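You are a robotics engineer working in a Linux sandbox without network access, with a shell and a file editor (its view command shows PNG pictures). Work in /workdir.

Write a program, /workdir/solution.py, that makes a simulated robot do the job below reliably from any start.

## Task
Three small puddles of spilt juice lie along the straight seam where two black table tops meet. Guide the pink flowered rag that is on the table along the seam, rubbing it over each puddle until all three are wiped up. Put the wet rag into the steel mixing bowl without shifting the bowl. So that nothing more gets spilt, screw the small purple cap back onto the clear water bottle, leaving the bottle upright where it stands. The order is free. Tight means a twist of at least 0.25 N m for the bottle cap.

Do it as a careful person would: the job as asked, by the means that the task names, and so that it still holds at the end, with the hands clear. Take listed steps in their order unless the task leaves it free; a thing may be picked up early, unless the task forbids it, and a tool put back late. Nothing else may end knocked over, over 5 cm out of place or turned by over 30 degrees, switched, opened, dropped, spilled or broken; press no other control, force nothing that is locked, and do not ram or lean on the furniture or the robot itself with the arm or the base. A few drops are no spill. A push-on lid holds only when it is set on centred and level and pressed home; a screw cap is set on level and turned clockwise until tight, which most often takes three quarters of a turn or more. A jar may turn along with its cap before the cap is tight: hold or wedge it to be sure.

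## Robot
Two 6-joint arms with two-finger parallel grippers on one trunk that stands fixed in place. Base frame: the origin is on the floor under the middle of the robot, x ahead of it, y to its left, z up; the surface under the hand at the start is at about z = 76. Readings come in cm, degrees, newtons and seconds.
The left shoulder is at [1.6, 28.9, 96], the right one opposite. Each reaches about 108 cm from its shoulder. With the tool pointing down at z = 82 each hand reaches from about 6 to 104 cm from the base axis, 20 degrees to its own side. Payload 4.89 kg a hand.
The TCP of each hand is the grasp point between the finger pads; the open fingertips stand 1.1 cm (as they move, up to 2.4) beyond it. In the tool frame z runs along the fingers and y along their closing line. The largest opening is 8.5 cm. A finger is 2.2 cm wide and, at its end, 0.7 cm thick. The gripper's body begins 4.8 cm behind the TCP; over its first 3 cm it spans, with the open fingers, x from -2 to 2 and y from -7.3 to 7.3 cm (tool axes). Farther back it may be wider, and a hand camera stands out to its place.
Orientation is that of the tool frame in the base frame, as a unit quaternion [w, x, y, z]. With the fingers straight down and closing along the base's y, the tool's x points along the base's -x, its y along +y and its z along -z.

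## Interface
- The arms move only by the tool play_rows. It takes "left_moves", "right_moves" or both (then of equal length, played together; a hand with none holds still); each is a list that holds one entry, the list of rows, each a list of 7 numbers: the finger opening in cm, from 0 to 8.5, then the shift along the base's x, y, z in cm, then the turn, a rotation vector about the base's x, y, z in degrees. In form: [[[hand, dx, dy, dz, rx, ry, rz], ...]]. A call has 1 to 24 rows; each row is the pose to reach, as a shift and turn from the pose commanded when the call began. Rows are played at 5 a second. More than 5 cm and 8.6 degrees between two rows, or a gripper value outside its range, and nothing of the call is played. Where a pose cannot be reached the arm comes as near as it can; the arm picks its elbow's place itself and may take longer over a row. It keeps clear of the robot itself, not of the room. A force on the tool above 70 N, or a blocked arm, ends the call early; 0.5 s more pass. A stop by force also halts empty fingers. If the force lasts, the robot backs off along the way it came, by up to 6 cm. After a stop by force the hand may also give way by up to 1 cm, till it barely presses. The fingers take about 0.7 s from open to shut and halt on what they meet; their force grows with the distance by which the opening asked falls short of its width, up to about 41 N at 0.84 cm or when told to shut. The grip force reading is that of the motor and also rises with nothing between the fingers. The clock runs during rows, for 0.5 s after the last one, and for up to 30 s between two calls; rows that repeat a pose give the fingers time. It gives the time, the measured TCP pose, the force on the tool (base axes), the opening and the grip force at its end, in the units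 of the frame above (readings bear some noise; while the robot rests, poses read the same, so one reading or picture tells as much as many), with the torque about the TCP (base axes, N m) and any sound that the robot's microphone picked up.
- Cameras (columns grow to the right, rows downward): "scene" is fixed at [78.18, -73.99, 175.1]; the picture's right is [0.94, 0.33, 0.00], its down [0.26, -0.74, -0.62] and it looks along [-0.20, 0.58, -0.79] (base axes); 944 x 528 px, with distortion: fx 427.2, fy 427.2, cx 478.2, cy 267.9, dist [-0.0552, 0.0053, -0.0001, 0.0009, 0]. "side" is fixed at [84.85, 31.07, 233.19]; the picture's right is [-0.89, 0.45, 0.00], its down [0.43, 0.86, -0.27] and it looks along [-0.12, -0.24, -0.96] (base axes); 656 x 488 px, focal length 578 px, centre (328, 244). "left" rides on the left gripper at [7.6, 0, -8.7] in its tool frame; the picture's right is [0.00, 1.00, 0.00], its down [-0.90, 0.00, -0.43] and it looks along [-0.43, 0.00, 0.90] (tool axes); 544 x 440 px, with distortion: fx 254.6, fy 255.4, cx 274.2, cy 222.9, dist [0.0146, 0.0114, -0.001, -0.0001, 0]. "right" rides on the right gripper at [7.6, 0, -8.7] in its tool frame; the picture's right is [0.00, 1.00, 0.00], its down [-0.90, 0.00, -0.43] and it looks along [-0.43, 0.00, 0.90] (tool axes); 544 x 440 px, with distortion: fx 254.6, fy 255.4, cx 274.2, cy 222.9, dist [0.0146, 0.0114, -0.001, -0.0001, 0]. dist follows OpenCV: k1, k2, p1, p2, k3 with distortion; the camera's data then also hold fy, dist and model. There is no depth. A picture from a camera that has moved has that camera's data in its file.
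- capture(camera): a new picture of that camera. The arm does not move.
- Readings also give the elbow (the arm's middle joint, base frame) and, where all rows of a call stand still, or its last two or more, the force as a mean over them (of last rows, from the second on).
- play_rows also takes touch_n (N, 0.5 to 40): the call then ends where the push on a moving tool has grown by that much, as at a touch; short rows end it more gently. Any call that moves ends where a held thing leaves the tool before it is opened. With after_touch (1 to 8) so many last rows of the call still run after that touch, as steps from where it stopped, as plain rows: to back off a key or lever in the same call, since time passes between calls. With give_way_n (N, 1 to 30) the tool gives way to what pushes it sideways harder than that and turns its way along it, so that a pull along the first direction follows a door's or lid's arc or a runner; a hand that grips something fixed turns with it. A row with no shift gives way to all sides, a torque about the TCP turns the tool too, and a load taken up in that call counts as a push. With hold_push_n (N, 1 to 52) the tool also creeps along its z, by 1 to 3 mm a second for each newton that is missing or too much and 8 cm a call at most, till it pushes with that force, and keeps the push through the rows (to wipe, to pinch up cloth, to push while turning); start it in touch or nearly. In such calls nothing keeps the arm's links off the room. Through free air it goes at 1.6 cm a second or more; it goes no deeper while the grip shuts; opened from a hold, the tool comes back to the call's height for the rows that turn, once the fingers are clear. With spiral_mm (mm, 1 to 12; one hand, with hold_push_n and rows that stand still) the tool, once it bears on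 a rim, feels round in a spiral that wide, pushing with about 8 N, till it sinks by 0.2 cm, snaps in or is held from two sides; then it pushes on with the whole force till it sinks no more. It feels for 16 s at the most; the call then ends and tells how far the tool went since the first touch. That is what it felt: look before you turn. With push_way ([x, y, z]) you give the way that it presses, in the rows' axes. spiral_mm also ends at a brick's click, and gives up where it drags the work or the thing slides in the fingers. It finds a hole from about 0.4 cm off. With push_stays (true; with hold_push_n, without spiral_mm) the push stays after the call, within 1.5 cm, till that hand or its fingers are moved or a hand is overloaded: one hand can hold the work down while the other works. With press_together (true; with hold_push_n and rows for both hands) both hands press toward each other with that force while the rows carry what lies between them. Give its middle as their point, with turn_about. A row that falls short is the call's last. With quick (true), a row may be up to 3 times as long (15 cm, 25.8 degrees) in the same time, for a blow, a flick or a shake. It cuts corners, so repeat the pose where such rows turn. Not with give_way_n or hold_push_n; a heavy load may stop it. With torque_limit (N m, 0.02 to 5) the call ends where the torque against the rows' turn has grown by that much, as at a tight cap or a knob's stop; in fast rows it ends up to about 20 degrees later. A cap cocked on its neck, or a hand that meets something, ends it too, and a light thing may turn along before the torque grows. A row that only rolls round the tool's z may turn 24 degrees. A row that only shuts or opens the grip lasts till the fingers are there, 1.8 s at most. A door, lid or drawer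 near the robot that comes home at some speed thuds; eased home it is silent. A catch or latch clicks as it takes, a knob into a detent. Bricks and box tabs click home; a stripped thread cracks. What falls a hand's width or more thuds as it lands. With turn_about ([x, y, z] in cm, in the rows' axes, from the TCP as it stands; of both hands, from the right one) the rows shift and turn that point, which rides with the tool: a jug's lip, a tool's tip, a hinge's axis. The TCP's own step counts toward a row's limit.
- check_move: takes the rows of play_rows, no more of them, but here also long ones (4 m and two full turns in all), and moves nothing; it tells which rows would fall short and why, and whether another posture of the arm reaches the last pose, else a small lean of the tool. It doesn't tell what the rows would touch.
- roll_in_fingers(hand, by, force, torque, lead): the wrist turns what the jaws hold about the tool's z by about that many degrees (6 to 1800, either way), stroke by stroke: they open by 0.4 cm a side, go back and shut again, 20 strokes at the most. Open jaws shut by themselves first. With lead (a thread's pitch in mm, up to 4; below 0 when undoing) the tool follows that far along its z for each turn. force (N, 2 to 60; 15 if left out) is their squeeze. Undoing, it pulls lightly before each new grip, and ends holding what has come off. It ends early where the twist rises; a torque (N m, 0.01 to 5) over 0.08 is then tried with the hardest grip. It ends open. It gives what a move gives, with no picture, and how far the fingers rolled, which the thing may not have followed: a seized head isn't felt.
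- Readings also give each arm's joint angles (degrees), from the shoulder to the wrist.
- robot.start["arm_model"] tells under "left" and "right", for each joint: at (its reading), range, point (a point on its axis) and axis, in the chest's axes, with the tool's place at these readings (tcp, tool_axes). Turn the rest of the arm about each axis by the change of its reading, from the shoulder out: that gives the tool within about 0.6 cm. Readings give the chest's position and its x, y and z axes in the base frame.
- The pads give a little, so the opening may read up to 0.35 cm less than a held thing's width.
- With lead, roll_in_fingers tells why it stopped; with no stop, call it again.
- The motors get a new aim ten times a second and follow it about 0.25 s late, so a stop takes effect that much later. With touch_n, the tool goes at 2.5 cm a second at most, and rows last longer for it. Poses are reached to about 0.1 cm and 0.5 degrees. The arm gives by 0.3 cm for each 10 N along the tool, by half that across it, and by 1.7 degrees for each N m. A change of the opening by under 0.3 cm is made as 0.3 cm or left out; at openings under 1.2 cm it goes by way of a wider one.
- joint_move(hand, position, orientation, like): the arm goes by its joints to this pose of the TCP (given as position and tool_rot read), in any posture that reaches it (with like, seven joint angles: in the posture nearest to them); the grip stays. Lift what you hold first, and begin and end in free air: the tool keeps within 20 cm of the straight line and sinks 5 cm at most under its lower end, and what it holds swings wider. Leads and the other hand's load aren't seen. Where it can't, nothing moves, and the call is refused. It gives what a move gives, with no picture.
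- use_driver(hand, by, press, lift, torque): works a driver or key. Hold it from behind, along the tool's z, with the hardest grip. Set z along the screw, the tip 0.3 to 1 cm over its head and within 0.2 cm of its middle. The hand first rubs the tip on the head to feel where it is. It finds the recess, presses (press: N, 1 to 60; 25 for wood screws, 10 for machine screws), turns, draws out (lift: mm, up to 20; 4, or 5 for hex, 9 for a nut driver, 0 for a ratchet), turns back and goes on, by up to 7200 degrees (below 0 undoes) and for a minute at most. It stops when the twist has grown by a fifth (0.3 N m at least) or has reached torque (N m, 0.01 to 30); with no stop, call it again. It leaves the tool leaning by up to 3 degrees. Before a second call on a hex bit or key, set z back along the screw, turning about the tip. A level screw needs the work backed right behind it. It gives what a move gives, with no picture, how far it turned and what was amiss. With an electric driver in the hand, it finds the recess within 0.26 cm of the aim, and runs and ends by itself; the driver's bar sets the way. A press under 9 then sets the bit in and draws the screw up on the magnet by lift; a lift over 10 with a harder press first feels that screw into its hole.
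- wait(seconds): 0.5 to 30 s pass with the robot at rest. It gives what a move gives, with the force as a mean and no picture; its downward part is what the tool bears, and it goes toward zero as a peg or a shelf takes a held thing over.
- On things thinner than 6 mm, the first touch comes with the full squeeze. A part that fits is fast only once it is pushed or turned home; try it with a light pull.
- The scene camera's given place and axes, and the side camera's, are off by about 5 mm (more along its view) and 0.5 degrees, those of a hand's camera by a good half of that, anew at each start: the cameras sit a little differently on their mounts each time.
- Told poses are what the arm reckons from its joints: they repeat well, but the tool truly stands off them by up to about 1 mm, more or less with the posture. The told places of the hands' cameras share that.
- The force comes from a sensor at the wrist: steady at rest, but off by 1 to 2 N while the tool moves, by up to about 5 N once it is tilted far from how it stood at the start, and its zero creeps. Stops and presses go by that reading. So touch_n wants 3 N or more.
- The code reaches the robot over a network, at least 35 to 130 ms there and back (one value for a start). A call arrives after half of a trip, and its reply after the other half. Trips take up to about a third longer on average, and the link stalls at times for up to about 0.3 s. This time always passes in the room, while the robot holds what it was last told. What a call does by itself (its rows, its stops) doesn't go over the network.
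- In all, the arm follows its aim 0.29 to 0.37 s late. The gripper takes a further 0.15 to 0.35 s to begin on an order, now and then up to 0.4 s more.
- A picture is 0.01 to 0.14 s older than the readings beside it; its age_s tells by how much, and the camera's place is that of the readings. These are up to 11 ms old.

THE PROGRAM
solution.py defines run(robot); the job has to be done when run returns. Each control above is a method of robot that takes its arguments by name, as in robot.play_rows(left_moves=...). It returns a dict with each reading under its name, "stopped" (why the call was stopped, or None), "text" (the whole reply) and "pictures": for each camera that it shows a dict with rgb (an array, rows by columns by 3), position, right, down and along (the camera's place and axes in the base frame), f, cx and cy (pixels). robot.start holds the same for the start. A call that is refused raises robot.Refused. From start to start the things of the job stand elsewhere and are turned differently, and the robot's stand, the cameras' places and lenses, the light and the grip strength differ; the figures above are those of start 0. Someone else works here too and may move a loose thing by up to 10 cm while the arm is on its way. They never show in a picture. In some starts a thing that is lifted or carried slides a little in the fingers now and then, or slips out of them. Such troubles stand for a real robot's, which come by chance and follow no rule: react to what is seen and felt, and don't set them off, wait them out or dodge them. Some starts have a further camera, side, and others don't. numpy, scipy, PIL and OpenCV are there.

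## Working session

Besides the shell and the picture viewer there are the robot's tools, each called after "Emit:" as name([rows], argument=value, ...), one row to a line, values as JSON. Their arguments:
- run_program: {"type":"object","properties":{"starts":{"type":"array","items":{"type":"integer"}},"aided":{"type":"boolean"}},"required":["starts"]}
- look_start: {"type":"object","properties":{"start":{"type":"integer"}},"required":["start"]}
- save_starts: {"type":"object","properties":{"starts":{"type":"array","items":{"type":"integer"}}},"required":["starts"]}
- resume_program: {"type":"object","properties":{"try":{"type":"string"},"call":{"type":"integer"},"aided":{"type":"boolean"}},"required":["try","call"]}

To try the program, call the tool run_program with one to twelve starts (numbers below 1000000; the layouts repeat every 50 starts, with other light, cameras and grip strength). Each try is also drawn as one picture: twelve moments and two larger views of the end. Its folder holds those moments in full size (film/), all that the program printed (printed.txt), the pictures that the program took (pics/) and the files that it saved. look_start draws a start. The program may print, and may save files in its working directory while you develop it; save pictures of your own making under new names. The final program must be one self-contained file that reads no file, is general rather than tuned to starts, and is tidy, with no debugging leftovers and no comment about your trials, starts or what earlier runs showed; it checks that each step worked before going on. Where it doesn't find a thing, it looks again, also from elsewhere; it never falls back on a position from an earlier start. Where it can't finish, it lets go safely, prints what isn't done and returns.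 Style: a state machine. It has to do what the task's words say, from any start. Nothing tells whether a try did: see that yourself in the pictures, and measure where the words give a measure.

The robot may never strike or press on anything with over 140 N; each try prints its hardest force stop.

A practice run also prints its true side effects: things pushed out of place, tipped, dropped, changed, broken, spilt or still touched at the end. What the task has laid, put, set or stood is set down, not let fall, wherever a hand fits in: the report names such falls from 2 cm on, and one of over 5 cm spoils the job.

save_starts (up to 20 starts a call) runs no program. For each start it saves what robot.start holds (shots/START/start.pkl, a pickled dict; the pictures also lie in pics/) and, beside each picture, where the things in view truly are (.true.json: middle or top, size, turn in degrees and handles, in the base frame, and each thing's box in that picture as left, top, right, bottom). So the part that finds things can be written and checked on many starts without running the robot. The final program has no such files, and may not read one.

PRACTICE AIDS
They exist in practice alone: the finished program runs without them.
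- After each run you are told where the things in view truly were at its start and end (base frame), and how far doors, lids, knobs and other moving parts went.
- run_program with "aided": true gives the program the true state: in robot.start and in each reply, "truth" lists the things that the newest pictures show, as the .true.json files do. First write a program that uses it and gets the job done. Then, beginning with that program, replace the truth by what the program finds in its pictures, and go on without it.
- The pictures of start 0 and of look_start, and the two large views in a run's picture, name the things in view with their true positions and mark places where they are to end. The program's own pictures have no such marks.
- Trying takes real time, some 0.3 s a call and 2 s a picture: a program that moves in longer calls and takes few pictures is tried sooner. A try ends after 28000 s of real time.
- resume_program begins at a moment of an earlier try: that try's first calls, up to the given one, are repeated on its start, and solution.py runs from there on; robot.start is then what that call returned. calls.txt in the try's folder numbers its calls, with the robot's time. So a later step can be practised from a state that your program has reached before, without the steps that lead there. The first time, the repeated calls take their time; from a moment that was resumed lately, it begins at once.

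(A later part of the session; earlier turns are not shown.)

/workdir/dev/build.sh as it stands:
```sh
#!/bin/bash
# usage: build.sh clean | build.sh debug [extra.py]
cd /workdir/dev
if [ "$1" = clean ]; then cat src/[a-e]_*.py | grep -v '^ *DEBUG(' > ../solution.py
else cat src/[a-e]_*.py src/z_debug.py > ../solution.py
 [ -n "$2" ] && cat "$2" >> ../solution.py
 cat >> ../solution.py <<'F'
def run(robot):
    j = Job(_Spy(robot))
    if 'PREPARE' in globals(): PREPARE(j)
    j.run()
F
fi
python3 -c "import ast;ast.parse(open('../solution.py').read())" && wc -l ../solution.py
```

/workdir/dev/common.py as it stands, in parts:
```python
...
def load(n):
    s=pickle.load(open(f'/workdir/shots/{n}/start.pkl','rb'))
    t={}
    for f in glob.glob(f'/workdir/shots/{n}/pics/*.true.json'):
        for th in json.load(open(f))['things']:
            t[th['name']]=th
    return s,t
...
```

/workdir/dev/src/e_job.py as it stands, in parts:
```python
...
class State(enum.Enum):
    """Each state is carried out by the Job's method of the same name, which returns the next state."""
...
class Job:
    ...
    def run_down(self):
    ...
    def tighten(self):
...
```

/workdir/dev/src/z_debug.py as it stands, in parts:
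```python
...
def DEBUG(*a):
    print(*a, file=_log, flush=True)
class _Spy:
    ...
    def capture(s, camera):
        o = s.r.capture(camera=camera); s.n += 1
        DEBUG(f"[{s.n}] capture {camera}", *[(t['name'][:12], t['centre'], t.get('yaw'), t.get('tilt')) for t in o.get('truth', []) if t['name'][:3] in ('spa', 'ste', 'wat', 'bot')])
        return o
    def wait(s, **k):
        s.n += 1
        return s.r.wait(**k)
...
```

```bash
cd /workdir/runs; for s in 0 18 15 38; do echo "### $s"; awk '/===== tighten/{f=1} /^twists/{if(f){exit}} f' 015_start$s/log.txt | grep -E "n': (50|36)" | sed -e "s/{.*}//" | cut -c1-200; done
```

```text
### 0
[105] 170.9 l 8x[0.0, 0.0, 0.0, 0.0, 0.0, 0.0, 0.0]  -> [87.24, 36.12, 102.17] yaw 119.9 lean [0.4, -0.1] F [0.2, 0.0, 35.6] T [0.09, 0.16, -0.02] w 0.0 g 30.4 
[106] 172.2 l 3x[0.0, -0.05, -0.01, 0.0, 0.07, 0.35, 0.0]  -> [87.16, 36.14, 102.16] yaw 119.9 lean [0.4, -0.1] F [1.1, 0.3, 35.4] T [-0.02, 0.13, -0.02] w 0.0 g 30.6 
[107] 174.5 l 8x[0.0, 0.0, 0.0, 0.0, 0.0, 0.0, 0.0]  -> [87.16, 36.15, 102.14] yaw 119.9 lean [0.9, -0.0] F [0.7, -0.1, 49.7] T [0.06, 0.13, 0.0] w 0.0 g 30.9 
[108] 175.8 l 3x[0.0, 0.01, -0.04, 0.0, 0.0, 0.92, 0.0]  -> [87.21, 36.09, 102.11] yaw 119.9 lean [-0.1, 0.1] F [0.5, 0.5, 48.5] T [0.0, 0.04, 0.01] w 0.0 g 30.7 
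[109] 177.1 l 3x[0.0, 0.0, 0.0, 0.0, 0.0, 0.0, -5.0]  -> [87.23, 36.1, 102.11] yaw 115.3 lean [-0.3, 0.0] F [0.6, 0.5, 49.6] T [-0.02, 0.1, 0.21] w 0.0 g 31.5 
[110] 178.4 l 3x[0.0, 0.0, 0.0, 0.0, 0.0, 0.0, -5.0]  -> [87.24, 36.13, 102.1] yaw 110.6 lean [0.0, -0.0] F [-0.5, 0.2, 49.9] T [0.01, 0.01, 0.27] w 0.0 g 30.8 
[111] 179.7 l 3x[0.0, 0.0, 0.0, 0.0, 0.0, 0.0, -5.0]  -> [87.24, 36.08, 102.1] yaw 105.4 lean [-0.5, 0.3] F [0.8, 0.4, 50.6] T [-0.01, 0.06, 0.28] w 0.0 g 31.5 
[112] 181.0 l 3x[0.0, 0.0, 0.0, 0.0, 0.0, 0.0, -5.0]  -> [87.25, 36.07, 102.1] yaw 100.5 lean [-0.5, 0.5] F [1.4, 0.1, 50.0] T [-0.04, 0.09, 0.29] w 0.0 g 30.8 
[113] 182.4 l 3x[0.0, 0.0, 0.0, 0.0, 0.0, 0.0, -5.0]  -> [87.31, 36.07, 102.14] yaw 95.5 lean [-0.1, 0.7] F [0.8, 0.3, 49.6] T [-0.17, 0.02, 0.32] w 0.0 g 31.2 
### 18
[114] 179.6 l 8x[0.0, 0.0, 0.0, 0.0, 0.0, 0.0, 0.0]  -> [87.05, 46.02, 102.2] yaw 120.1 lean [0.4, 0.3] F [-0.3, 0.3, 35.9] T [-0.07, 0.16, -0.02] w 0.0 g 14.4 
[115] 180.9 l 3x[0.0, -0.0, -0.01, 0.0, -0.28, 0.43, 0.0]  -> [87.1, 46.01, 102.2] yaw 120.1 lean [0.0, -0.0] F [-1.1, 0.1, 36.5] T [0.03, 0.13, -0.02] w 0.0 g 14.1 
[116] 183.3 l 8x[0.0, 0.0, 0.0, 0.0, 0.0, 0.0, 0.0]  -> [87.08, 46.04, 102.18] yaw 120.1 lean [0.6, 0.1] F [-1.1, -0.1, 49.8] T [-0.01, 0.12, -0.02] w 0.0 g 14.8 
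[117] 184.6 l 3x[0.0, -0.04, -0.02, 0.0, -0.07, 0.57, 0.0]  -> [87.06, 45.98, 102.18] yaw 120.1 lean [0.1, 0.1] F [-0.5, 0.9, 51.1] T [-0.02, 0.09, -0.02] w 0.0 g 14.1 
[118] 186.1 l 3x[0.0, 0.0, 0.0, 0.0, 0.0, 0.0, -5.0]  -> [87.14, 45.99, 102.2] yaw 115.5 lean [-0.2, 0.1] F [-1.8, -0.4, 50.4] T [0.06, 0.05, 0.12] w 0.0 g 14.3 
[119] 187.4 l 3x[0.0, 0.0, 0.0, 0.0, 0.0, 0.0, -5.0]  -> [87.12, 45.98, 102.19] yaw 110.4 lean [-0.2, 0.3] F [-0.5, 0.1, 50.9] T [0.04, 0.17, 0.17] w 0.0 g 14.3 
[120] 188.8 l 3x[0.0, 0.0, 0.0, 0.0, 0.0, 0.0, -5.0]  -> [87.14, 45.99, 102.19] yaw 105.5 lean [-0.3, 0.2] F [-1.3, 1.0, 47.8] T [-0.1, 0.04, 0.21] w 0.0 g 14.2 
[121] 190.1 l 3x[0.0, 0.0, 0.0, 0.0, 0.0, 0.0, -5.0]  -> [87.15, 45.98, 102.19] yaw 100.8 lean [-0.2, 0.3] F [-1.3, 1.2, 49.8] T [-0.15, -0.01, 0.23] w 0.0 g 14.2 
[122] 191.6 l 3x[0.0, 0.0, 0.0, 0.0, 0.0, 0.0, -5.0]  -> [87.09, 45.98, 102.19] yaw 95.5 lean [0.1, 0.5] F [0.9, 1.0, 51.1] T [-0.2, 0.09, 0.21] w 0.0 g 13.8 
[123] 192.9 l 3x[0.0, 0.0, 0.0, 0.0, 0.0, 0.0, -5.0]  -> [87.14, 45.98, 102.19] yaw 90.6 lean [0.1, 0.6] F [0.3, 0.7, 50.4] T [-0.1, 0.03, 0.22] w 0.0 g 14.2 
[124] 194.3 l 3x[0.0, 0.0, 0.0, 0.0, 0.0, 0.0, -5.0]  -> [87.15, 45.97, 102.19] yaw 85.5 lean [0.0, 0.6] F [0.5, -0.2, 48.9] T [-0.02, 0.02, 0.15] w 0.0 g 13.8 
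### 15
[180] 261.6 l 8x[0.0, 0.0, 0.0, 0.0, 0.0, 0.0, 0.0]  -> [92.09, 41.06, 102.2] yaw 120.0 lean [0.7, 0.0] F [-0.6, 0.3, 36.5] T [-0.02, -0.07, 0.01] w 0.0 g 34.1 
[181] 262.9 l 3x[0.0, 0.01, -0.03, 0.0, -0.01, 0.67, 0.0]  -> [92.11, 41.01, 102.2] yaw 120.0 lean [-0.1, 0.2] F [-0.5, 0.9, 35.9] T [-0.13, -0.12, 0.0] w 0.0 g 34.2 
[182] 265.2 l 8x[0.0, 0.0, 0.0, 0.0, 0.0, 0.0, 0.0]  -> [92.09, 41.01, 102.18] yaw 120.0 lean [0.2, 0.4] F [-0.3, 0.8, 51.0] T [-0.12, -0.11, -0.01] w 0.0 g 34.3 
[183] 266.5 l 3x[0.0, 0.02, 0.01, 0.0, -0.4, 0.23, 0.0]  -> [92.08, 41.01, 102.18] yaw 120.0 lean [-0.1, -0.1] F [-0.2, 1.1, 52.1] T [-0.04, -0.11, 0.01] w 0.0 g 33.8 
[184] 267.8 l 3x[0.0, 0.0, 0.0, 0.0, 0.0, 0.0, -5.0]  -> [92.07, 41.02, 102.18] yaw 115.4 lean [0.1, 0.1] F [-0.2, 0.5, 50.0] T [-0.06, -0.16, 0.23] w 0.0 g 33.3 
[185] 269.1 l 3x[0.0, 0.0, 0.0, 0.0, 0.0, 0.0, -5.0]  -> [92.08, 41.01, 102.18] yaw 110.5 lean [0.1, 0.2] F [0.2, 0.4, 49.6] T [-0.07, -0.1, 0.27] w 0.0 g 34.0 
[186] 270.4 l 3x[0.0, 0.0, 0.0, 0.0, 0.0, 0.0, -5.0]  -> [92.06, 41.02, 102.17] yaw 105.7 lean [0.0, 0.3] F [0.8, 0.6, 49.7] T [-0.13, -0.1, 0.26] w 0.0 g 34.5 
[187] 271.7 l 3x[0.0, 0.0, 0.0, 0.0, 0.0, 0.0, -5.0]  -> [92.09, 41.02, 102.18] yaw 100.7 lean [0.1, 0.3] F [0.7, 0.1, 49.2] T [-0.13, -0.1, 0.26] w 0.0 g 34.0 
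[188] 273.1 l 3x[0.0, 0.0, 0.0, 0.0, 0.0, 0.0, -5.0]  -> [92.12, 41.02, 102.17] yaw 95.6 lean [0.1, 0.4] F [0.7, 0.3, 50.6] T [-0.16, -0.12, 0.25] w 0.0 g 33.8 
[189] 274.4 l 3x[0.0, 0.0, 0.0, 0.0, 0.0, 0.0, -5.0]  -> [92.12, 41.01, 102.2] yaw 90.6 lean [0.1, 0.4] F [0.9, 0.1, 49.7] T [-0.18, -0.14, 0.24] w 0.0 g 33.6 
[190] 275.7 l 3x[0.0, 0.0, 0.0, 0.0, 0.0, 0.0, -5.0]  -> [92.14, 41.0, 102.2] yaw 85.4 lean [0.2, 0.5] F [1.0, 0.2, 49.3] T [-0.2, -0.13, 0.26] w 0.0 g 33.8 
### 38
[114] 163.9 l 8x[0.0, 0.0, 0.0, 0.0, 0.0, 0.0, 0.0]  -> [87.04, 46.05, 102.16] yaw 119.8 lean [0.6, 0.1] F [0.2, 0.2, 35.7] T [-0.01, 0.08, 0.0] w 0.0 g 10.5 
[115] 165.2 l 3x[0.0, -0.01, 0.04, 0.0, -0.07, 0.57, 0.0]  -> [87.08, 46.12, 102.14] yaw 119.7 lean [0.3, -0.2] F [0.0, -0.6, 36.2] T [-0.04, 0.07, 0.0] w 0.0 g 10.4 
[116] 167.5 l 8x[0.0, 0.0, 0.0, 0.0, 0.0, 0.0, 0.0]  -> [87.04, 46.08, 102.12] yaw 119.8 lean [0.7, 0.0] F [-0.1, -0.1, 51.3] T [-0.01, 0.04, 0.0] w 0.0 g 10.4 
[117] 168.8 l 3x[0.0, -0.01, 0.01, 0.0, -0.01, 0.67, 0.0]  -> [87.07, 46.09, 102.13] yaw 119.8 lean [-0.2, -0.1] F [0.3, -0.1, 50.6] T [-0.1, 0.02, 0.01] w 0.0 g 10.5 
[118] 170.2 l 3x[0.0, 0.0, 0.0, 0.0, 0.0, 0.0, -5.0]  -> [87.13, 46.14, 102.14] yaw 115.4 lean [-0.4, -0.0] F [-0.6, 0.0, 49.8] T [-0.17, 0.03, 0.22] w 0.0 g 10.4 
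[119] 171.5 l 3x[0.0, 0.0, 0.0, 0.0, 0.0, 0.0, -5.0]  -> [87.1, 46.15, 102.14] yaw 110.6 lean [-0.4, 0.3] F [-0.1, -0.3, 49.5] T [-0.18, -0.01, 0.26] w 0.0 g 10.5 
[120] 172.8 l 3x[0.0, 0.0, 0.0, 0.0, 0.0, 0.0, -5.0]  -> [87.1, 46.13, 102.14] yaw 105.6 lean [-0.2, 0.5] F [0.2, 0.2, 50.0] T [-0.15, -0.02, 0.28] w 0.0 g 10.1 
[121] 174.2 l 3x[0.0, 0.0, 0.0, 0.0, 0.0, 0.0, -5.0]  -> [87.1, 46.13, 102.14] yaw 100.4 lean [-0.2, 0.6] F [1.2, 0.4, 50.0] T [-0.21, 0.03, 0.29] w 0.0 g 10.1 
[122] 175.5 l 3x[0.0, 0.0, 0.0, 0.0, 0.0, 0.0, -5.0]  -> [87.11, 46.14, 102.14] yaw 95.7 lean [-0.1, 0.6] F [1.6, 0.2, 49.8] T [-0.2, 0.01, 0.28] w 0.0 g 10.5 
[123] 176.9 l 3x[0.0, 0.0, 0.0, 0.0, 0.0, 0.0, -5.0]  -> [87.1, 46.11, 102.14] yaw 90.6 lean [-0.0, 1.0] F [2.7, -0.6, 49.8] T [-0.21, -0.07, 0.28] w 0.0 g 9.8 
[124] 178.2 l 3x[0.0, 0.0, 0.0, 0.0, 0.0, 0.0, -5.0]  -> [87.09, 46.12, 102.14] yaw 85.4 lean [-0.1, 1.0] F [2.5, -0.4, 50.0] T [-0.31, 0.0, 0.24] w 0.0 g 10.2 
```

```bash
cd /workdir/dev; cat > mkx.sh <<'F'
#!/bin/bash
# usage: mkx.sh START experiment.py  -> builds a debug solution for resume_program
cd /workdir/dev
python3 - "$1" > /tmp/x_all.py <<'P'
import sys,pickle
s=pickle.load(open(f'/workdir/shots/{sys.argv[1]}/start.pkl','rb'))
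import numpy as np
def plain(x):
    if isinstance(x,dict): return {k:plain(v) for k,v in x.items()}
    if isinstance(x,(list,tuple,np.ndarray)): return [plain(v) for v in x]
    return x.item() if hasattr(x,'item') else x
print('_MODEL=',plain(s['arm_model']))
print('''_init=_Spy.__init__
def _init2(s,r):
    _init(s,r); s.start={'arm_model':_MODEL,**r.start}; s.start['pictures']={'scene':0}
_Spy.__init__=_init2
def TRUTH(job,tag=''):
    o=job.robot.r.capture(camera='left')
    DEBUG('   TRUTH',tag,*[(t['name'][:10],t['centre'],t.get('yaw'),t.get('tilt')) for t in o.get('truth',[]) if t['name'][:3] in('wat','bot')])
def STILL(job,s=0.6,h='left'):
    o=job.robot.r.wait(seconds=s); job.left.reading.update(o)
    DEBUG('   still',o[h+'_position'],'F',o[h+'_contact_force'],'T',o[h+'_ft_torque'],'w',o[h+'_width'])
''')
P
cat "$2" >> /tmp/x_all.py
./build.sh debug /tmp/x_all.py
F
chmod +x mkx.sh
cat > x_e1.py <<'F'
_play=_Spy.play_rows
def _run(self):
    self.table=76.04; self.bottle=np.array([92.194,36.033]); self.turned=80
    def spy(s,**k):
        o=_play(s,**k)
        if 'hold_push_n' in k: STILL(self); TRUTH(self)
        return o
    _Spy.play_rows=spy
    TRUTH(self)
    self.left.opening=3.8
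    self.run_down(); self.run_down(); self.visits[State.TIGHTEN]=1; self.tighten()
    TRUTH(self)
Job.run=_run
F
./mkx.sh 31 x_e1.py; sed -n 105,116p ../runs/015_start31/calls.txt | cut -c1-150; ls ../shots | wc -l
```

```text
1213 ../solution.py
105 147.7 s play_rows
106 147.7 s capture
107 150.2 s play_rows
108 154.2 s play_rows
109 156.1 s play_rows
110 157.9 s play_rows
111 158.8 s play_rows
112 160.7 s play_rows
113 164.1 s play_rows
114 165.9 s play_rows
115 169.2 s play_rows
116 171.3 s play_rows
50
```

Emit:
resume_program(try="015_start31", call=111, aided=true)

```text
start 31: the program ran to its end; ended at 265 s after 94 calls; force stops 0; side effects: none; picture: runs/016_start31/film.png
truly, at the start (base frame, cm): spare flowered rag middle [96.3, -47.1, 76.7], its own corners [[97.7, -32.9, 76.1], [90.5, -47.9, 76.2], [94.2, -60.9, 76.2], [99.5, -45.6, 78.5]], 41% lying open; steel mixing bowl middle [62.1, -14.4, 82.2], turned -13.0 degrees; water bottle middle [92.2, 36.1, 87.8], turned 38.0 degrees; bucket lid middle [60.6, 45.3, 103.8], turned 90.0 degrees; bottle cap middle [62.0, 17.0, 76.7], turned 90.0 degrees; red bucket middle [60.6, 45.3, 88.8], turned 90.0 degrees
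truly, at the end (base frame, cm): spare flowered rag middle [96.3, -47.1, 76.7], its own corners [[97.7, -32.9, 76.1], [90.5, -47.9, 76.2], [94.2, -60.9, 76.2], [99.5, -45.6, 78.5]], 41% lying open; steel mixing bowl middle [62.1, -14.4, 82.2], turned -13.0 degrees; water bottle middle [91.0, 37.9, 87.8], turned 27.0 degrees; bottle cap middle [91.0, 37.9, 99.2], turned 2.0 degrees; carton lid middle [91.9, 54.6, 103.3], turned to -0.0 degrees (shut 0.0, open 115.0); decorating set carton middle [91.9, 54.8, 98.5], turned 90.0 degrees; berry filling pail lid middle [80.3, 55.2, 93.6], turned 82.0 degrees; glaze pail middle [99.2, 54.5, 84.6], turned 32.0 degrees; berry filling pail middle [80.3, 55.2, 84.6], turned 82.0 degrees; bucket lid middle [60.6, 45.3, 103.8], turned 90.0 degrees; birthday candle pack middle [81.7, 15.9, 76.9], turned 90.0 degrees; red bucket middle [60.6, 45.3, 88.8], turned 90.0 degrees; torn wrapper middle [87.1, 6.4, 76.0], its own corners [[89.1, 2.7, 76.0], [87.9, 10.4, 76.0], [85.1, 10.0, 76.1], [86.3, 2.3, 76.0]], 100% lying open; rear old tape scrap middle [99.5, -0.5, 79.0], turned 34.0 degrees
truly, parts that move: carton lid turns from 0 (shut) to 115 (open) degrees: -0 at the start, -0 to -0 on the way, -0 at the end
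```

```bash
cd /workdir/runs; sed -e "s/{.*}//" 016_start31/log.txt | cut -c1-220
```

```text
   TRUTH  ('water bott', [91.0, 37.4, 87.8], 38.0, 0) ('bottle cap', [91.0, 37.4, 99.4], -179.0, 0)
===== run_down
[1] 160.9 l 4x[1.5, 0.0, 0.0, 0.0, 0.0, 0.0, 0.0]  -> [92.09, 36.07, 102.9] yaw 50.1 lean [1.0, -0.0] F [0.0, 0.0, -0.1] T [-0.01, 0.0, 0.01] w 1.43 g 0.1 
[2] 164.4 l 14x[1.5, 0.1, -0.04, -0.06, -1.97, 0.11, 109.93]  -> [92.27, 36.03, 102.82] yaw 160.0 lean [0.8, -0.1] F [-0.5, -0.3, -0.1] T [0.06, -0.09, 0.0] w 1.43 g 0.1 
[3] 165.3 l 1x[1.5, -0.08, 0.0, 0.02, 0.0, 0.0, 0.0]  -> [92.11, 36.04, 102.85] yaw 159.7 lean [0.8, -0.3] F [-0.3, -0.7, 0.2] T [0.11, -0.06, 0.0] w 1.43 g 0.1 
[4] 166.1 l 1x[1.5, 0.08, -0.01, -0.01, 0.0, 0.0, 0.0]  -> [92.28, 36.01, 102.83] yaw 159.7 lean [0.9, -0.2] F [0.7, -0.2, 0.9] T [0.03, 0.09, 0.0] w 1.43 g 0.1 
[5] 167.0 l 1x[1.5, -0.09, 0.02, 0.01, 0.0, 0.0, 0.0]  -> [92.13, 36.05, 102.86] yaw 159.7 lean [0.8, -0.3] F [-0.6, -0.1, 0.3] T [0.02, -0.09, 0.01] w 1.43 g 0.0 
[6] 167.8 l 1x[1.5, 0.06, -0.02, -0.02, 0.0, 0.0, 0.0]  -> [92.28, 36.0, 102.86] yaw 159.7 lean [0.9, -0.2] F [0.7, -0.7, 0.4] T [0.11, 0.08, 0.01] w 1.43 g 0.0 
[7] 168.7 l 1x[1.5, -0.09, 0.03, -0.02, 0.0, 0.0, 0.0]  -> [92.13, 36.03, 102.87] yaw 159.7 lean [0.8, -0.1] F [-0.4, -0.2, 0.8] T [0.05, -0.06, 0.0] w 1.43 g 0.1 
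[8] 169.6 l 1x[1.5, 0.06, 0.0, -0.03, 0.0, 0.0, 0.0]  -> [92.14, 36.03, 102.85] yaw 159.7 lean [0.8, -0.1] F [-0.1, -0.5, 0.6] T [0.08, -0.02, -0.01] w 1.43 g 0.1 
[9] 171.3 l 9x[1.5, 0.0, 0.0, -1.2, 0.0, 0.0, 0.0]  -> [92.13, 36.03, 102.43] yaw 159.7 lean [0.8, -0.1] F [0.3, 0.5, 1.0] T [-0.04, 0.01, 0.0] w 1.43 g 0.1 STOP stopped in row 6 (left hand): the force on the tool change
top -0.010000000000010778
[10] 174.3 l 8x[1.5, 0.0, 0.0, 0.0, 0.0, 0.0, 0.0]  -> [92.16, 36.05, 102.37] yaw 159.7 lean [1.2, 0.0] F [1.1, 0.4, 20.6] T [0.22, 0.09, 0.01] w 1.65 g 0.9 
   still [92.15, 36.05, 102.37] F [1.0, -0.1, 20.4] T [0.25, 0.15, 0.01] w 1.65
   TRUTH  ('water bott', [91.0, 37.4, 87.8], 38.0, 0) ('bottle cap', [91.0, 37.3, 99.3], -179.0, 1)
[11] 177.4 l 3x[1.5, -0.01, -0.02, 0.0, -0.02, 1.17, 0.0]  -> [92.12, 36.02, 102.37] yaw 159.7 lean [0.3, -0.2] F [1.2, 0.3, 20.2] T [0.18, 0.08, -0.01] w 1.4 g 5.4 
   still [92.13, 36.04, 102.4] F [1.2, 0.1, 20.8] T [0.22, 0.08, 0.0] w 1.09
   TRUTH  ('water bott', [91.0, 37.4, 87.8], 38.0, 0) ('bottle cap', [90.9, 37.3, 99.3], -180.0, 1)
[12] 181.4 l 7x[1.5, 0.0, 0.0, 0.0, 0.0, 0.0, -35.0]  -> [92.0, 35.94, 102.36] yaw 125.0 lean [-0.4, 0.3] F [-1.8, -0.7, 20.6] T [0.01, 0.12, 0.07] w 1.12 g 0.4 
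   still [92.0, 35.93, 102.36] F [-1.7, -0.8, 20.8] T [0.02, 0.14, 0.04] w 1.12
   TRUTH  ('water bott', [91.3, 37.6, 87.8], 37.0, 2) ('bottle cap', [91.7, 37.7, 99.3], 146.0, 2)
[13] 185.1 l 7x[1.5, 0.0, 0.0, 0.0, 0.0, 0.0, -35.0]  -> [92.11, 36.01, 102.44] yaw 90.0 lean [-0.1, 0.6] F [-0.9, -0.4, 20.6] T [0.16, 0.14, 0.06] w 1.2 g 1.8 
   still [92.11, 36.01, 102.44] F [-1.1, -0.5, 20.6] T [0.17, 0.11, 0.03] w 1.2
   TRUTH  ('water bott', [92.0, 37.6, 87.9], 36.0, 5) ('bottle cap', [92.9, 37.6, 99.4], 111.0, 4)
[14] 188.5 l 7x[1.5, 0.0, 0.0, 0.0, 0.0, 0.0, -35.0]  -> [92.16, 36.0, 102.46] yaw 55.0 lean [0.3, 0.7] F [-0.9, 0.2, 19.3] T [0.13, -0.07, 0.04] w 1.2 g 1.9 
   still [92.14, 36.0, 102.46] F [-0.9, -0.1, 19.4] T [0.18, -0.07, 0.01] w 1.2
   TRUTH  ('water bott', [92.4, 37.2, 87.9], 36.0, 7) ('bottle cap', [93.7, 36.9, 99.3], 77.0, 6)
[15] 192.6 l 7x[1.5, 0.0, 0.0, 0.0, 0.0, 0.0, -35.0]  -> [92.22, 36.05, 102.41] yaw 20.0 lean [0.6, 0.3] F [0.1, -0.4, 19.5] T [0.08, -0.07, 0.04] w 1.12 g 1.1 
   still [92.22, 36.05, 102.41] F [0.1, -0.6, 19.7] T [0.11, -0.07, 0.01] w 1.12
   TRUTH  ('water bott', [92.5, 36.7, 87.9], 36.0, 8) ('bottle cap', [93.9, 35.9, 99.2], 42.0, 8)
run down 219.68223420119068 0.04
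[16] 195.7 l 6x[1.5, 0.0, 0.0, 0.0, 0.02, -1.17, -0.0]  -> [92.15, 36.04, 102.51] yaw 20.0 lean [0.9, 0.4] F [-0.2, 0.1, 0.6] T [0.01, -0.02, 0.0] w 1.57 g 0.1 STOP stopped in row 6 (left hand): the held thing left the t
   still [92.16, 36.02, 102.52] F [-0.2, 0.3, 0.9] T [0.0, -0.02, 0.0] w 1.57
   TRUTH  ('water bott', [92.3, 36.8, 87.9], 36.0, 7) ('bottle cap', [93.5, 36.0, 99.3], 42.0, 7)
[17] 197.9 l 2x[1.5, 0.04, -0.01, 0.38, -0.45, -0.13, -0.0]  -> [92.17, 36.06, 102.82] yaw 20.2 lean [1.0, 0.1] F [-0.6, -1.0, -0.2] T [0.14, -0.09, 0.01] w 1.57 g 0.1 
===== run_down
[18] 202.2 l 18x[1.5, 0.02, -0.03, 0.02, -2.54, 0.02, 139.83]  -> [92.21, 36.0, 102.92] yaw 160.0 lean [1.4, -0.0] F [0.0, -0.3, 0.3] T [0.05, -0.01, 0.01] w 1.57 g 0.1 
[19] 204.2 l 9x[1.5, 0.0, 0.0, -1.2, 0.0, 0.0, 0.0]  -> [92.22, 36.02, 102.31] yaw 160.0 lean [1.4, -0.0] F [-0.5, -0.2, 0.9] T [0.06, -0.07, -0.01] w 1.57 g 0.1 STOP stopped in row 7 (left hand): the force on the tool c
top -0.13000000000001533
[20] 207.3 l 8x[1.5, 0.0, 0.0, 0.0, 0.0, 0.0, 0.0]  -> [92.18, 35.99, 102.26] yaw 160.0 lean [1.7, 0.3] F [1.1, 0.3, 21.4] T [0.27, 0.05, -0.01] w 1.12 g 0.1 
   still [92.2, 36.06, 102.24] F [1.0, 0.7, 19.8] T [0.22, 0.07, -0.01] w 1.23
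   TRUTH  ('water bott', [91.0, 37.4, 87.8], 36.0, 0) ('bottle cap', [91.0, 37.3, 99.2], 42.0, 1)
[21] 209.9 l 3x[1.5, -0.05, 0.03, 0.0, -0.29, 1.68, 0.0]  -> [92.22, 36.1, 102.23] yaw 159.9 lean [0.2, -0.2] F [1.5, 0.8, 20.0] T [0.15, 0.03, -0.01] w 1.29 g 1.4 
   still [92.2, 36.08, 102.23] F [1.5, 0.7, 20.8] T [0.15, 0.01, 0.0] w 1.29
   TRUTH  ('water bott', [90.9, 37.4, 87.8], 36.0, 1) ('bottle cap', [90.9, 37.3, 99.2], 42.0, 1)
[22] 213.5 l 7x[1.5, 0.0, 0.0, 0.0, 0.0, 0.0, -35.0]  -> [92.1, 35.96, 102.29] yaw 130.3 lean [-0.4, 0.3] F [-0.2, -0.9, 3.2] T [0.12, 0.0, 0.01] w 1.2 g 0.0 STOP stopped in row 7 (left hand): the torque grew by the amou
   still [92.12, 35.95, 102.3] F [-0.9, -0.5, 2.8] T [0.09, -0.13, 0.0] w 1.48
   TRUTH  ('water bott', [91.4, 37.7, 87.8], 34.0, 2) ('bottle cap', [91.7, 37.9, 99.2], 12.0, 2)
run down 249.33580592986382 0.02
[23] 216.6 l 6x[1.5, 0.0, 0.0, 0.0, 0.29, -1.68, -0.0]  -> [92.11, 35.97, 102.29] yaw 130.3 lean [1.2, 0.3] F [0.1, -0.1, 2.8] T [0.03, 0.03, 0.0] w 1.48 g 0.0 
   still [92.11, 35.97, 102.29] F [0.0, -0.3, 3.0] T [0.06, 0.02, 0.0] w 1.48
   TRUTH  ('water bott', [91.4, 37.7, 87.8], 34.0, 2) ('bottle cap', [91.7, 37.9, 99.2], 12.0, 2)
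[24] 219.1 l 3x[1.5, 0.08, 0.06, 0.6, -0.41, 0.17, -0.01]  -> [92.17, 36.03, 102.73] yaw 130.3 lean [1.1, 0.2] F [-0.4, 0.1, 0.2] T [-0.02, -0.06, -0.02] w 1.48 g 0.2 
===== tighten
[25] 220.9 l 4x[0.0, 0.0, 0.0, 0.0, 0.0, 0.0, 0.0]  -> [92.17, 36.03, 102.74] yaw 130.3 lean [1.1, 0.2] F [-0.4, 0.1, -0.1] T [-0.01, -0.05, -0.01] w 0.0 g 21.0 
[26] 222.1 l 2x[0.0, 0.02, 0.0, 0.1, -0.12, 0.14, -10.31]  -> [92.2, 36.06, 102.91] yaw 120.3 lean [0.8, -0.2] F [0.2, -0.6, 0.8] T [0.11, 0.02, 0.0] w 0.0 g 20.9 
[27] 224.2 l 9x[0.0, 0.0, 0.0, -1.2, 0.0, 0.0, 0.0]  -> [92.16, 36.01, 102.25] yaw 120.3 lean [1.0, -0.2] F [0.1, 0.1, 1.1] T [0.01, -0.02, 0.02] w 0.0 g 16.4 STOP stopped in row 8 (left hand): the force on the tool chan
top -0.1900000000000176
[28] 226.5 l 8x[0.0, 0.0, 0.0, 0.0, 0.0, 0.0, 0.0]  -> [92.18, 36.01, 102.18] yaw 120.2 lean [1.4, 0.1] F [1.0, -0.9, 20.8] T [0.13, 0.15, 0.01] w 0.0 g 16.2 
   still [92.18, 36.01, 102.18] F [0.9, -1.1, 20.8] T [0.16, 0.13, 0.02] w 0.0
   TRUTH  ('water bott', [91.0, 37.6, 87.8], 34.0, 0) ('bottle cap', [91.0, 37.6, 99.2], 12.0, 1)
[29] 229.0 l 3x[0.0, -0.04, 0.02, 0.0, -0.12, 1.39, 0.0]  -> [92.19, 36.04, 102.19] yaw 120.3 lean [0.2, -0.4] F [0.6, -1.0, 19.9] T [0.13, 0.02, 0.01] w 0.0 g 16.5 
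   still [92.18, 36.04, 102.19] F [0.5, -1.2, 19.6] T [0.17, 0.0, 0.0] w 0.0
   TRUTH  ('water bott', [91.0, 37.6, 87.8], 34.0, 0) ('bottle cap', [91.0, 37.6, 99.2], 12.0, 0)
[30] 232.4 l 8x[0.0, 0.0, 0.0, 0.0, 0.0, 0.0, 0.0]  -> [92.12, 36.05, 102.16] yaw 120.3 lean [0.6, 0.1] F [1.8, -1.7, 35.8] T [0.25, 0.06, 0.0] w 0.0 g 16.3 
   still [92.12, 36.05, 102.16] F [1.7, -1.6, 35.8] T [0.26, 0.04, -0.01] w 0.0
   TRUTH  ('water bott', [90.9, 37.6, 87.8], 34.0, 0) ('bottle cap', [90.9, 37.6, 99.1], 12.0, 1)
[31] 234.9 l 3x[0.0, 0.05, -0.02, 0.0, -0.07, 0.57, 0.0]  -> [92.13, 36.0, 102.15] yaw 120.1 lean [0.1, 0.1] F [1.6, -2.2, 36.1] T [0.47, 0.02, -0.01] w 0.0 g 16.3 
   still [92.13, 36.01, 102.15] F [1.7, -1.8, 36.6] T [0.41, 0.05, -0.01] w 0.0
   TRUTH  ('water bott', [90.9, 37.6, 87.8], 34.0, 0) ('bottle cap', [90.9, 37.6, 99.1], 12.0, 1)
[32] 238.4 l 8x[0.0, 0.0, 0.0, 0.0, 0.0, 0.0, 0.0]  -> [92.08, 36.01, 102.13] yaw 120.1 lean [0.4, 0.3] F [2.6, -1.8, 50.0] T [0.41, 0.13, 0.0] w 0.0 g 15.9 
   still [92.08, 36.02, 102.13] F [2.7, -1.7, 49.8] T [0.4, 0.15, -0.01] w 0.0
   TRUTH  ('water bott', [90.9, 37.6, 87.8], 34.0, 0) ('bottle cap', [90.9, 37.6, 99.1], 12.0, 1)
[33] 241.0 l 3x[0.0, 0.1, 0.01, 0.0, -0.28, 0.43, 0.0]  -> [92.15, 36.02, 102.13] yaw 120.1 lean [-0.1, 0.1] F [1.8, -1.9, 49.1] T [0.45, 0.19, 0.01] w 0.0 g 16.0 
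   still [92.13, 36.02, 102.13] F [1.8, -1.7, 49.2] T [0.42, 0.17, 0.0] w 0.0
   TRUTH  ('water bott', [90.9, 37.6, 87.8], 34.0, 0) ('bottle cap', [90.9, 37.6, 99.1], 12.0, 1)
[34] 243.4 l 3x[0.0, 0.0, 0.0, 0.0, 0.0, 0.0, -5.0]  -> [92.07, 35.97, 102.11] yaw 115.5 lean [-0.1, -0.1] F [0.6, -1.6, 49.3] T [0.36, 0.15, 0.11] w 0.0 g 15.9 
   still [92.07, 35.97, 102.11] F [0.3, -1.6, 49.0] T [0.36, 0.1, 0.06] w 0.0
   TRUTH  ('water bott', [90.9, 37.6, 87.8], 33.0, 0) ('bottle cap', [91.0, 37.6, 99.1], 8.0, 2)
[35] 245.9 l 3x[0.0, 0.0, 0.0, 0.0, 0.0, 0.0, -5.0]  -> [92.09, 35.99, 102.11] yaw 110.4 lean [-0.3, 0.0] F [-1.2, -3.4, 50.8] T [0.51, 0.1, 0.12] w 0.0 g 16.2 
   still [92.09, 35.99, 102.11] F [-1.5, -2.9, 50.6] T [0.44, 0.04, 0.06] w 0.0
   TRUTH  ('water bott', [91.0, 37.7, 87.8], 33.0, 0) ('bottle cap', [91.1, 37.7, 99.1], 8.0, 2)
[36] 248.5 l 3x[0.0, 0.0, 0.0, 0.0, 0.0, 0.0, -5.0]  -> [92.06, 35.99, 102.1] yaw 105.3 lean [-0.3, 0.4] F [-0.2, -2.6, 51.2] T [0.43, 0.23, 0.14] w 0.0 g 16.6 
   still [92.06, 36.01, 102.1] F [-0.9, -2.5, 50.5] T [0.42, 0.16, 0.09] w 0.0
   TRUTH  ('water bott', [91.0, 37.7, 87.7], 32.0, 0) ('bottle cap', [91.1, 37.7, 99.1], 7.0, 2)
[37] 251.0 l 3x[0.0, 0.0, 0.0, 0.0, 0.0, 0.0, -5.0]  -> [92.05, 35.98, 102.1] yaw 100.3 lean [-0.3, 0.5] F [-1.7, -3.5, 51.1] T [0.53, 0.16, 0.12] w 0.0 g 16.1 
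   still [92.07, 35.99, 102.1] F [-2.2, -3.1, 51.0] T [0.49, 0.12, 0.06] w 0.0
   TRUTH  ('water bott', [91.1, 37.7, 87.8], 31.0, 1) ('bottle cap', [91.2, 37.7, 99.1], 6.0, 2)
[38] 253.7 l 3x[0.0, 0.0, 0.0, 0.0, 0.0, 0.0, -5.0]  -> [92.05, 36.01, 102.1] yaw 95.4 lean [-0.2, 0.8] F [-2.1, -1.9, 49.7] T [0.45, 0.02, 0.13] w 0.0 g 16.5 
   still [92.06, 36.02, 102.11] F [-2.2, -1.9, 49.4] T [0.45, 0.01, 0.07] w 0.0
   TRUTH  ('water bott', [91.1, 37.8, 87.8], 30.0, 1) ('bottle cap', [91.3, 37.8, 99.2], 5.0, 2)
[39] 256.3 l 3x[0.0, 0.0, 0.0, 0.0, 0.0, 0.0, -5.0]  -> [92.06, 36.04, 102.09] yaw 90.3 lean [-0.2, 0.9] F [-1.8, -2.1, 50.1] T [0.48, 0.03, 0.12] w 0.0 g 15.9 
   still [92.07, 36.06, 102.1] F [-2.0, -2.1, 50.1] T [0.48, 0.0, 0.06] w 0.0
   TRUTH  ('water bott', [91.2, 37.8, 87.8], 28.0, 1) ('bottle cap', [91.4, 37.9, 99.2], 4.0, 2)
[40] 259.0 l 3x[0.0, 0.0, 0.0, 0.0, 0.0, 0.0, -5.0]  -> [92.12, 36.06, 102.1] yaw 85.2 lean [-0.0, 0.9] F [-1.0, -1.7, 50.2] T [0.37, 0.15, 0.09] w 0.0 g 15.7 
   still [92.11, 36.05, 102.1] F [-1.2, -1.6, 49.3] T [0.37, 0.13, 0.05] w 0.0
   TRUTH  ('water bott', [91.3, 37.9, 87.8], 27.0, 1) ('bottle cap', [91.5, 37.9, 99.2], 2.0, 2)
twists [0.09 0.1  0.12 0.1  0.11 0.1  0.07]
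[41] 262.0 l 6x[0.0, 0.0, 0.0, 0.0, 0.48, -2.39, -0.0]  -> [92.31, 36.09, 102.26] yaw 85.1 lean [0.5, 0.6] F [-0.3, -1.1, 3.5] T [0.15, -0.01, 0.0] w 0.0 g 20.9 
   still [92.32, 36.08, 102.26] F [-0.6, -0.8, 2.9] T [0.12, -0.04, -0.01] w 0.0
   TRUTH  ('water bott', [91.4, 37.9, 87.8], 27.0, 2) ('bottle cap', [91.7, 37.9, 99.2], 2.0, 2)
[42] 264.5 l 3x[0.0, -0.12, -0.06, 0.63, -0.7, -0.48, -0.0]  -> [92.24, 36.01, 102.76] yaw 85.1 lean [1.1, -0.0] F [-0.3, 0.3, 0.4] T [-0.02, -0.04, -0.01] w 0.0 g 21.1 
   TRUTH  ('water bott', [91.0, 37.9, 87.8], 27.0, 0) ('bottle cap', [91.0, 37.9, 99.2], 2.0, 0)
```

```bash
cd /workdir/runs; grep -n -E "^\[(8[5-9]|9[0-9]|10[0-6])\]|^held|^fit|^axis|^peck" 015_start31/log.txt | sed -e "s/('spare flower[^)]*)//; s/('steel[^)]*)//" | cut -c1-230
```

```text
117:[85] 121.3 l 4x[0.0, 0.0, 0.0, 0.0, 0.0, 0.0, 0.0]  -> [53.53, 6.79, 78.47] yaw 45.3 lean [-0.0, 0.1] F [0.4, -0.4, 0.1] T [0.05, 0.04, 0.01] w 3.08 g 25.4 
118:[86] capture left   ('water bottle', [92.2, 36.1, 87.8], 38.0, 0) ('bottle cap', [53.5, 6.8, 76.7], 178.0, 0)
119:[87] 122.7 l 3x[0.0, 0.0, 0.0, 4.0, 0.0, 0.0, 0.0]  -> [53.51, 6.8, 82.47] yaw 45.3 lean [-0.1, 0.1] F [-0.4, -0.9, -0.1] T [0.14, -0.07, 0.0] w 3.08 g 26.1 
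122:[88] 125.0 l 8x[0.0, 0.0, 0.0, 25.53, 0.0, 0.0, 0.0]  -> [53.51, 6.82, 108.03] yaw 45.3 lean [-0.1, 0.1] F [0.3, -0.3, -0.3] T [0.05, 0.03, -0.01] w 3.08 g 25.8 
123:[89] 128.5 l 14x[0.0, 38.99, 25.68, -0.03, -2.95, -5.57, 44.68]  -> [92.52, 32.47, 108.01] yaw 89.6 lean [6.1, -0.6] F [-0.1, -0.5, 0.8] T [0.08, -0.01, 0.02] w 3.05 g 25.9 
124:[90] 129.6 l 2x[0.0, -0.02, 0.03, -5.04, 0.34, 4.09, 0.32]  -> [92.46, 32.49, 103.01] yaw 90.3 lean [2.3, -0.2] F [0.0, 0.3, 1.4] T [-0.04, -0.01, 0.0] w 3.05 g 26.2 
125:[91] capture left   ('water bottle', [92.2, 36.1, 87.8], 38.0, 0) ('bottle cap', [92.5, 32.5, 101.5], -140.0, 2)
126:held [-0.55  -0.165  2.92 ] [-0.559 -0.207  3.077] [-0.034  0.     2.43 ]
127:[92] 132.3 l 9x[0.0, -0.07, 4.06, -0.04, 2.09, 0.97, -70.3]  -> [92.41, 36.56, 103.0] yaw 19.7 lean [0.8, -0.1] F [0.3, -0.2, 0.4] T [0.04, 0.04, 0.0] w 3.05 g 26.0 
128:[93] capture left   ('water bottle', [92.2, 36.1, 87.8], 38.0, 0) ('bottle cap', [92.5, 36.6, 101.5], 150.0, 1)
129:held [-0.597 -0.199  2.789] [-0.55  -0.165  2.92 ] [-0.025  0.     2.273]
130:fit 20.0 None
131:[94] 134.4 l 6x[0.0, -0.02, -0.01, -0.03, -0.7, -0.1, 45.3]  -> [92.42, 36.54, 102.84] yaw 65.3 lean [1.1, 0.3] F [0.1, -0.1, 1.2] T [0.03, 0.01, 0.0] w 3.05 g 25.8 
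132:[95] capture left   ('water bottle', [92.2, 36.1, 87.8], 38.0, 0) ('bottle cap', [92.4, 36.6, 101.4], -165.0, 1)
133:held [-0.675 -0.137  2.911] [-0.597 -0.199  2.789] [-0.072  0.     2.142]
134:fit 65.0 [92.61  36.537]
135:[96] 136.7 l 7x[0.0, -0.03, 0.01, 0.13, -1.2, -0.04, 49.74]  -> [92.44, 36.63, 102.96] yaw 115.0 lean [1.1, -0.4] F [0.4, -0.2, -0.4] T [0.02, 0.05, 0.01] w 3.05 g 25.6 
136:[97] capture left   ('water bottle', [92.2, 36.1, 87.8], 38.0, 0) ('bottle cap', [92.4, 36.6, 101.6], -115.0, 1)
137:held [-0.502 -0.11   2.777] [-0.597 -0.199  2.789] [-0.072  0.     2.142]
138:fit 115.0 [92.06  36.619]
139:[98] 138.8 l 6x[0.0, -0.05, -0.08, 0.01, -0.48, 0.28, 44.99]  -> [92.4, 36.53, 102.94] yaw 160.0 lean [0.8, 0.1] F [0.5, -0.8, 0.0] T [0.12, 0.05, 0.0] w 3.05 g 25.2 
140:[99] capture left   ('water bottle', [92.2, 36.1, 87.8], 38.0, 0) ('bottle cap', [92.4, 36.5, 101.6], -70.0, 1)
141:held [-0.514 -0.024  2.715] [-0.502 -0.11   2.777] [0.022 0.    2.131]
142:fit 160.0 [91.678 36.327]
143:axis [92.239 36.003 -0.638 -0.107] [-0.005 -0.002  0.006  0.007 -0.002 -0.005] [0.022 0.    2.131] 76.04
145:[100] 140.5 l 4x[0.0, -0.18, -0.51, -0.87, 0.13, 0.83, -29.96]  -> [92.13, 35.99, 102.12] yaw 129.9 lean [0.1, -0.0] F [-0.3, -1.0, 0.3] T [0.14, -0.04, 0.01] w 3.05 g 25.6 
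146:[101] 141.4 l 1x[0.0, 0.09, 0.03, -0.05, 0.0, 0.0, 0.0]  -> [92.21, 36.06, 102.07] yaw 129.9 lean [0.0, -0.0] F [0.6, -0.3, -0.1] T [0.06, 0.08, 0.01] w 3.05 g 25.7 
147:[102] 142.3 l 1x[0.0, 0.01, -0.04, 0.0, 0.0, 0.0, 0.0]  -> [92.27, 35.95, 102.06] yaw 129.9 lean [0.0, -0.0] F [0.5, -0.2, -0.4] T [0.04, 0.07, 0.01] w 3.05 g 26.1 
148:[103] 143.1 l 1x[0.0, -0.05, 0.07, 0.01, 0.0, 0.0, 0.0]  -> [92.21, 36.06, 102.07] yaw 129.9 lean [0.0, 0.1] F [0.4, -0.1, 0.1] T [0.02, 0.06, 0.0] w 3.05 g 26.1 
149:[104] 144.0 l 1x[0.0, 0.01, -0.04, 0.0, 0.0, 0.0, 0.0]  -> [92.21, 36.05, 102.07] yaw 129.9 lean [0.0, -0.0] F [0.4, -0.2, -0.1] T [0.03, 0.06, 0.01] w 3.05 g 26.2 
150:[105] 147.7 l 18x[0.0, 0.0, 0.0, -1.8, 0.0, 0.0, 0.0] {'touch_n': 3} -> [92.18, 36.05, 100.87] yaw 129.9 lean [0.0, -0.0] F [0.2, 0.1, 0.7] T [0.0, 0.04, 0.02] w 3.05 g 26.3 STOP stopped in row 16 (left hand): the force on the
151:[106] capture left   ('water bottle', [92.2, 36.1, 87.8], 38.0, 0) ('bottle cap', [92.2, 36.1, 99.4], -100.0, 0)
152:held [-0.549 -0.068  2.897] [-0.502 -0.11   2.777] [0.022 0.    2.131]
153:peck [ 0. -0.] [-0.045  0.03  -0.801] True
```

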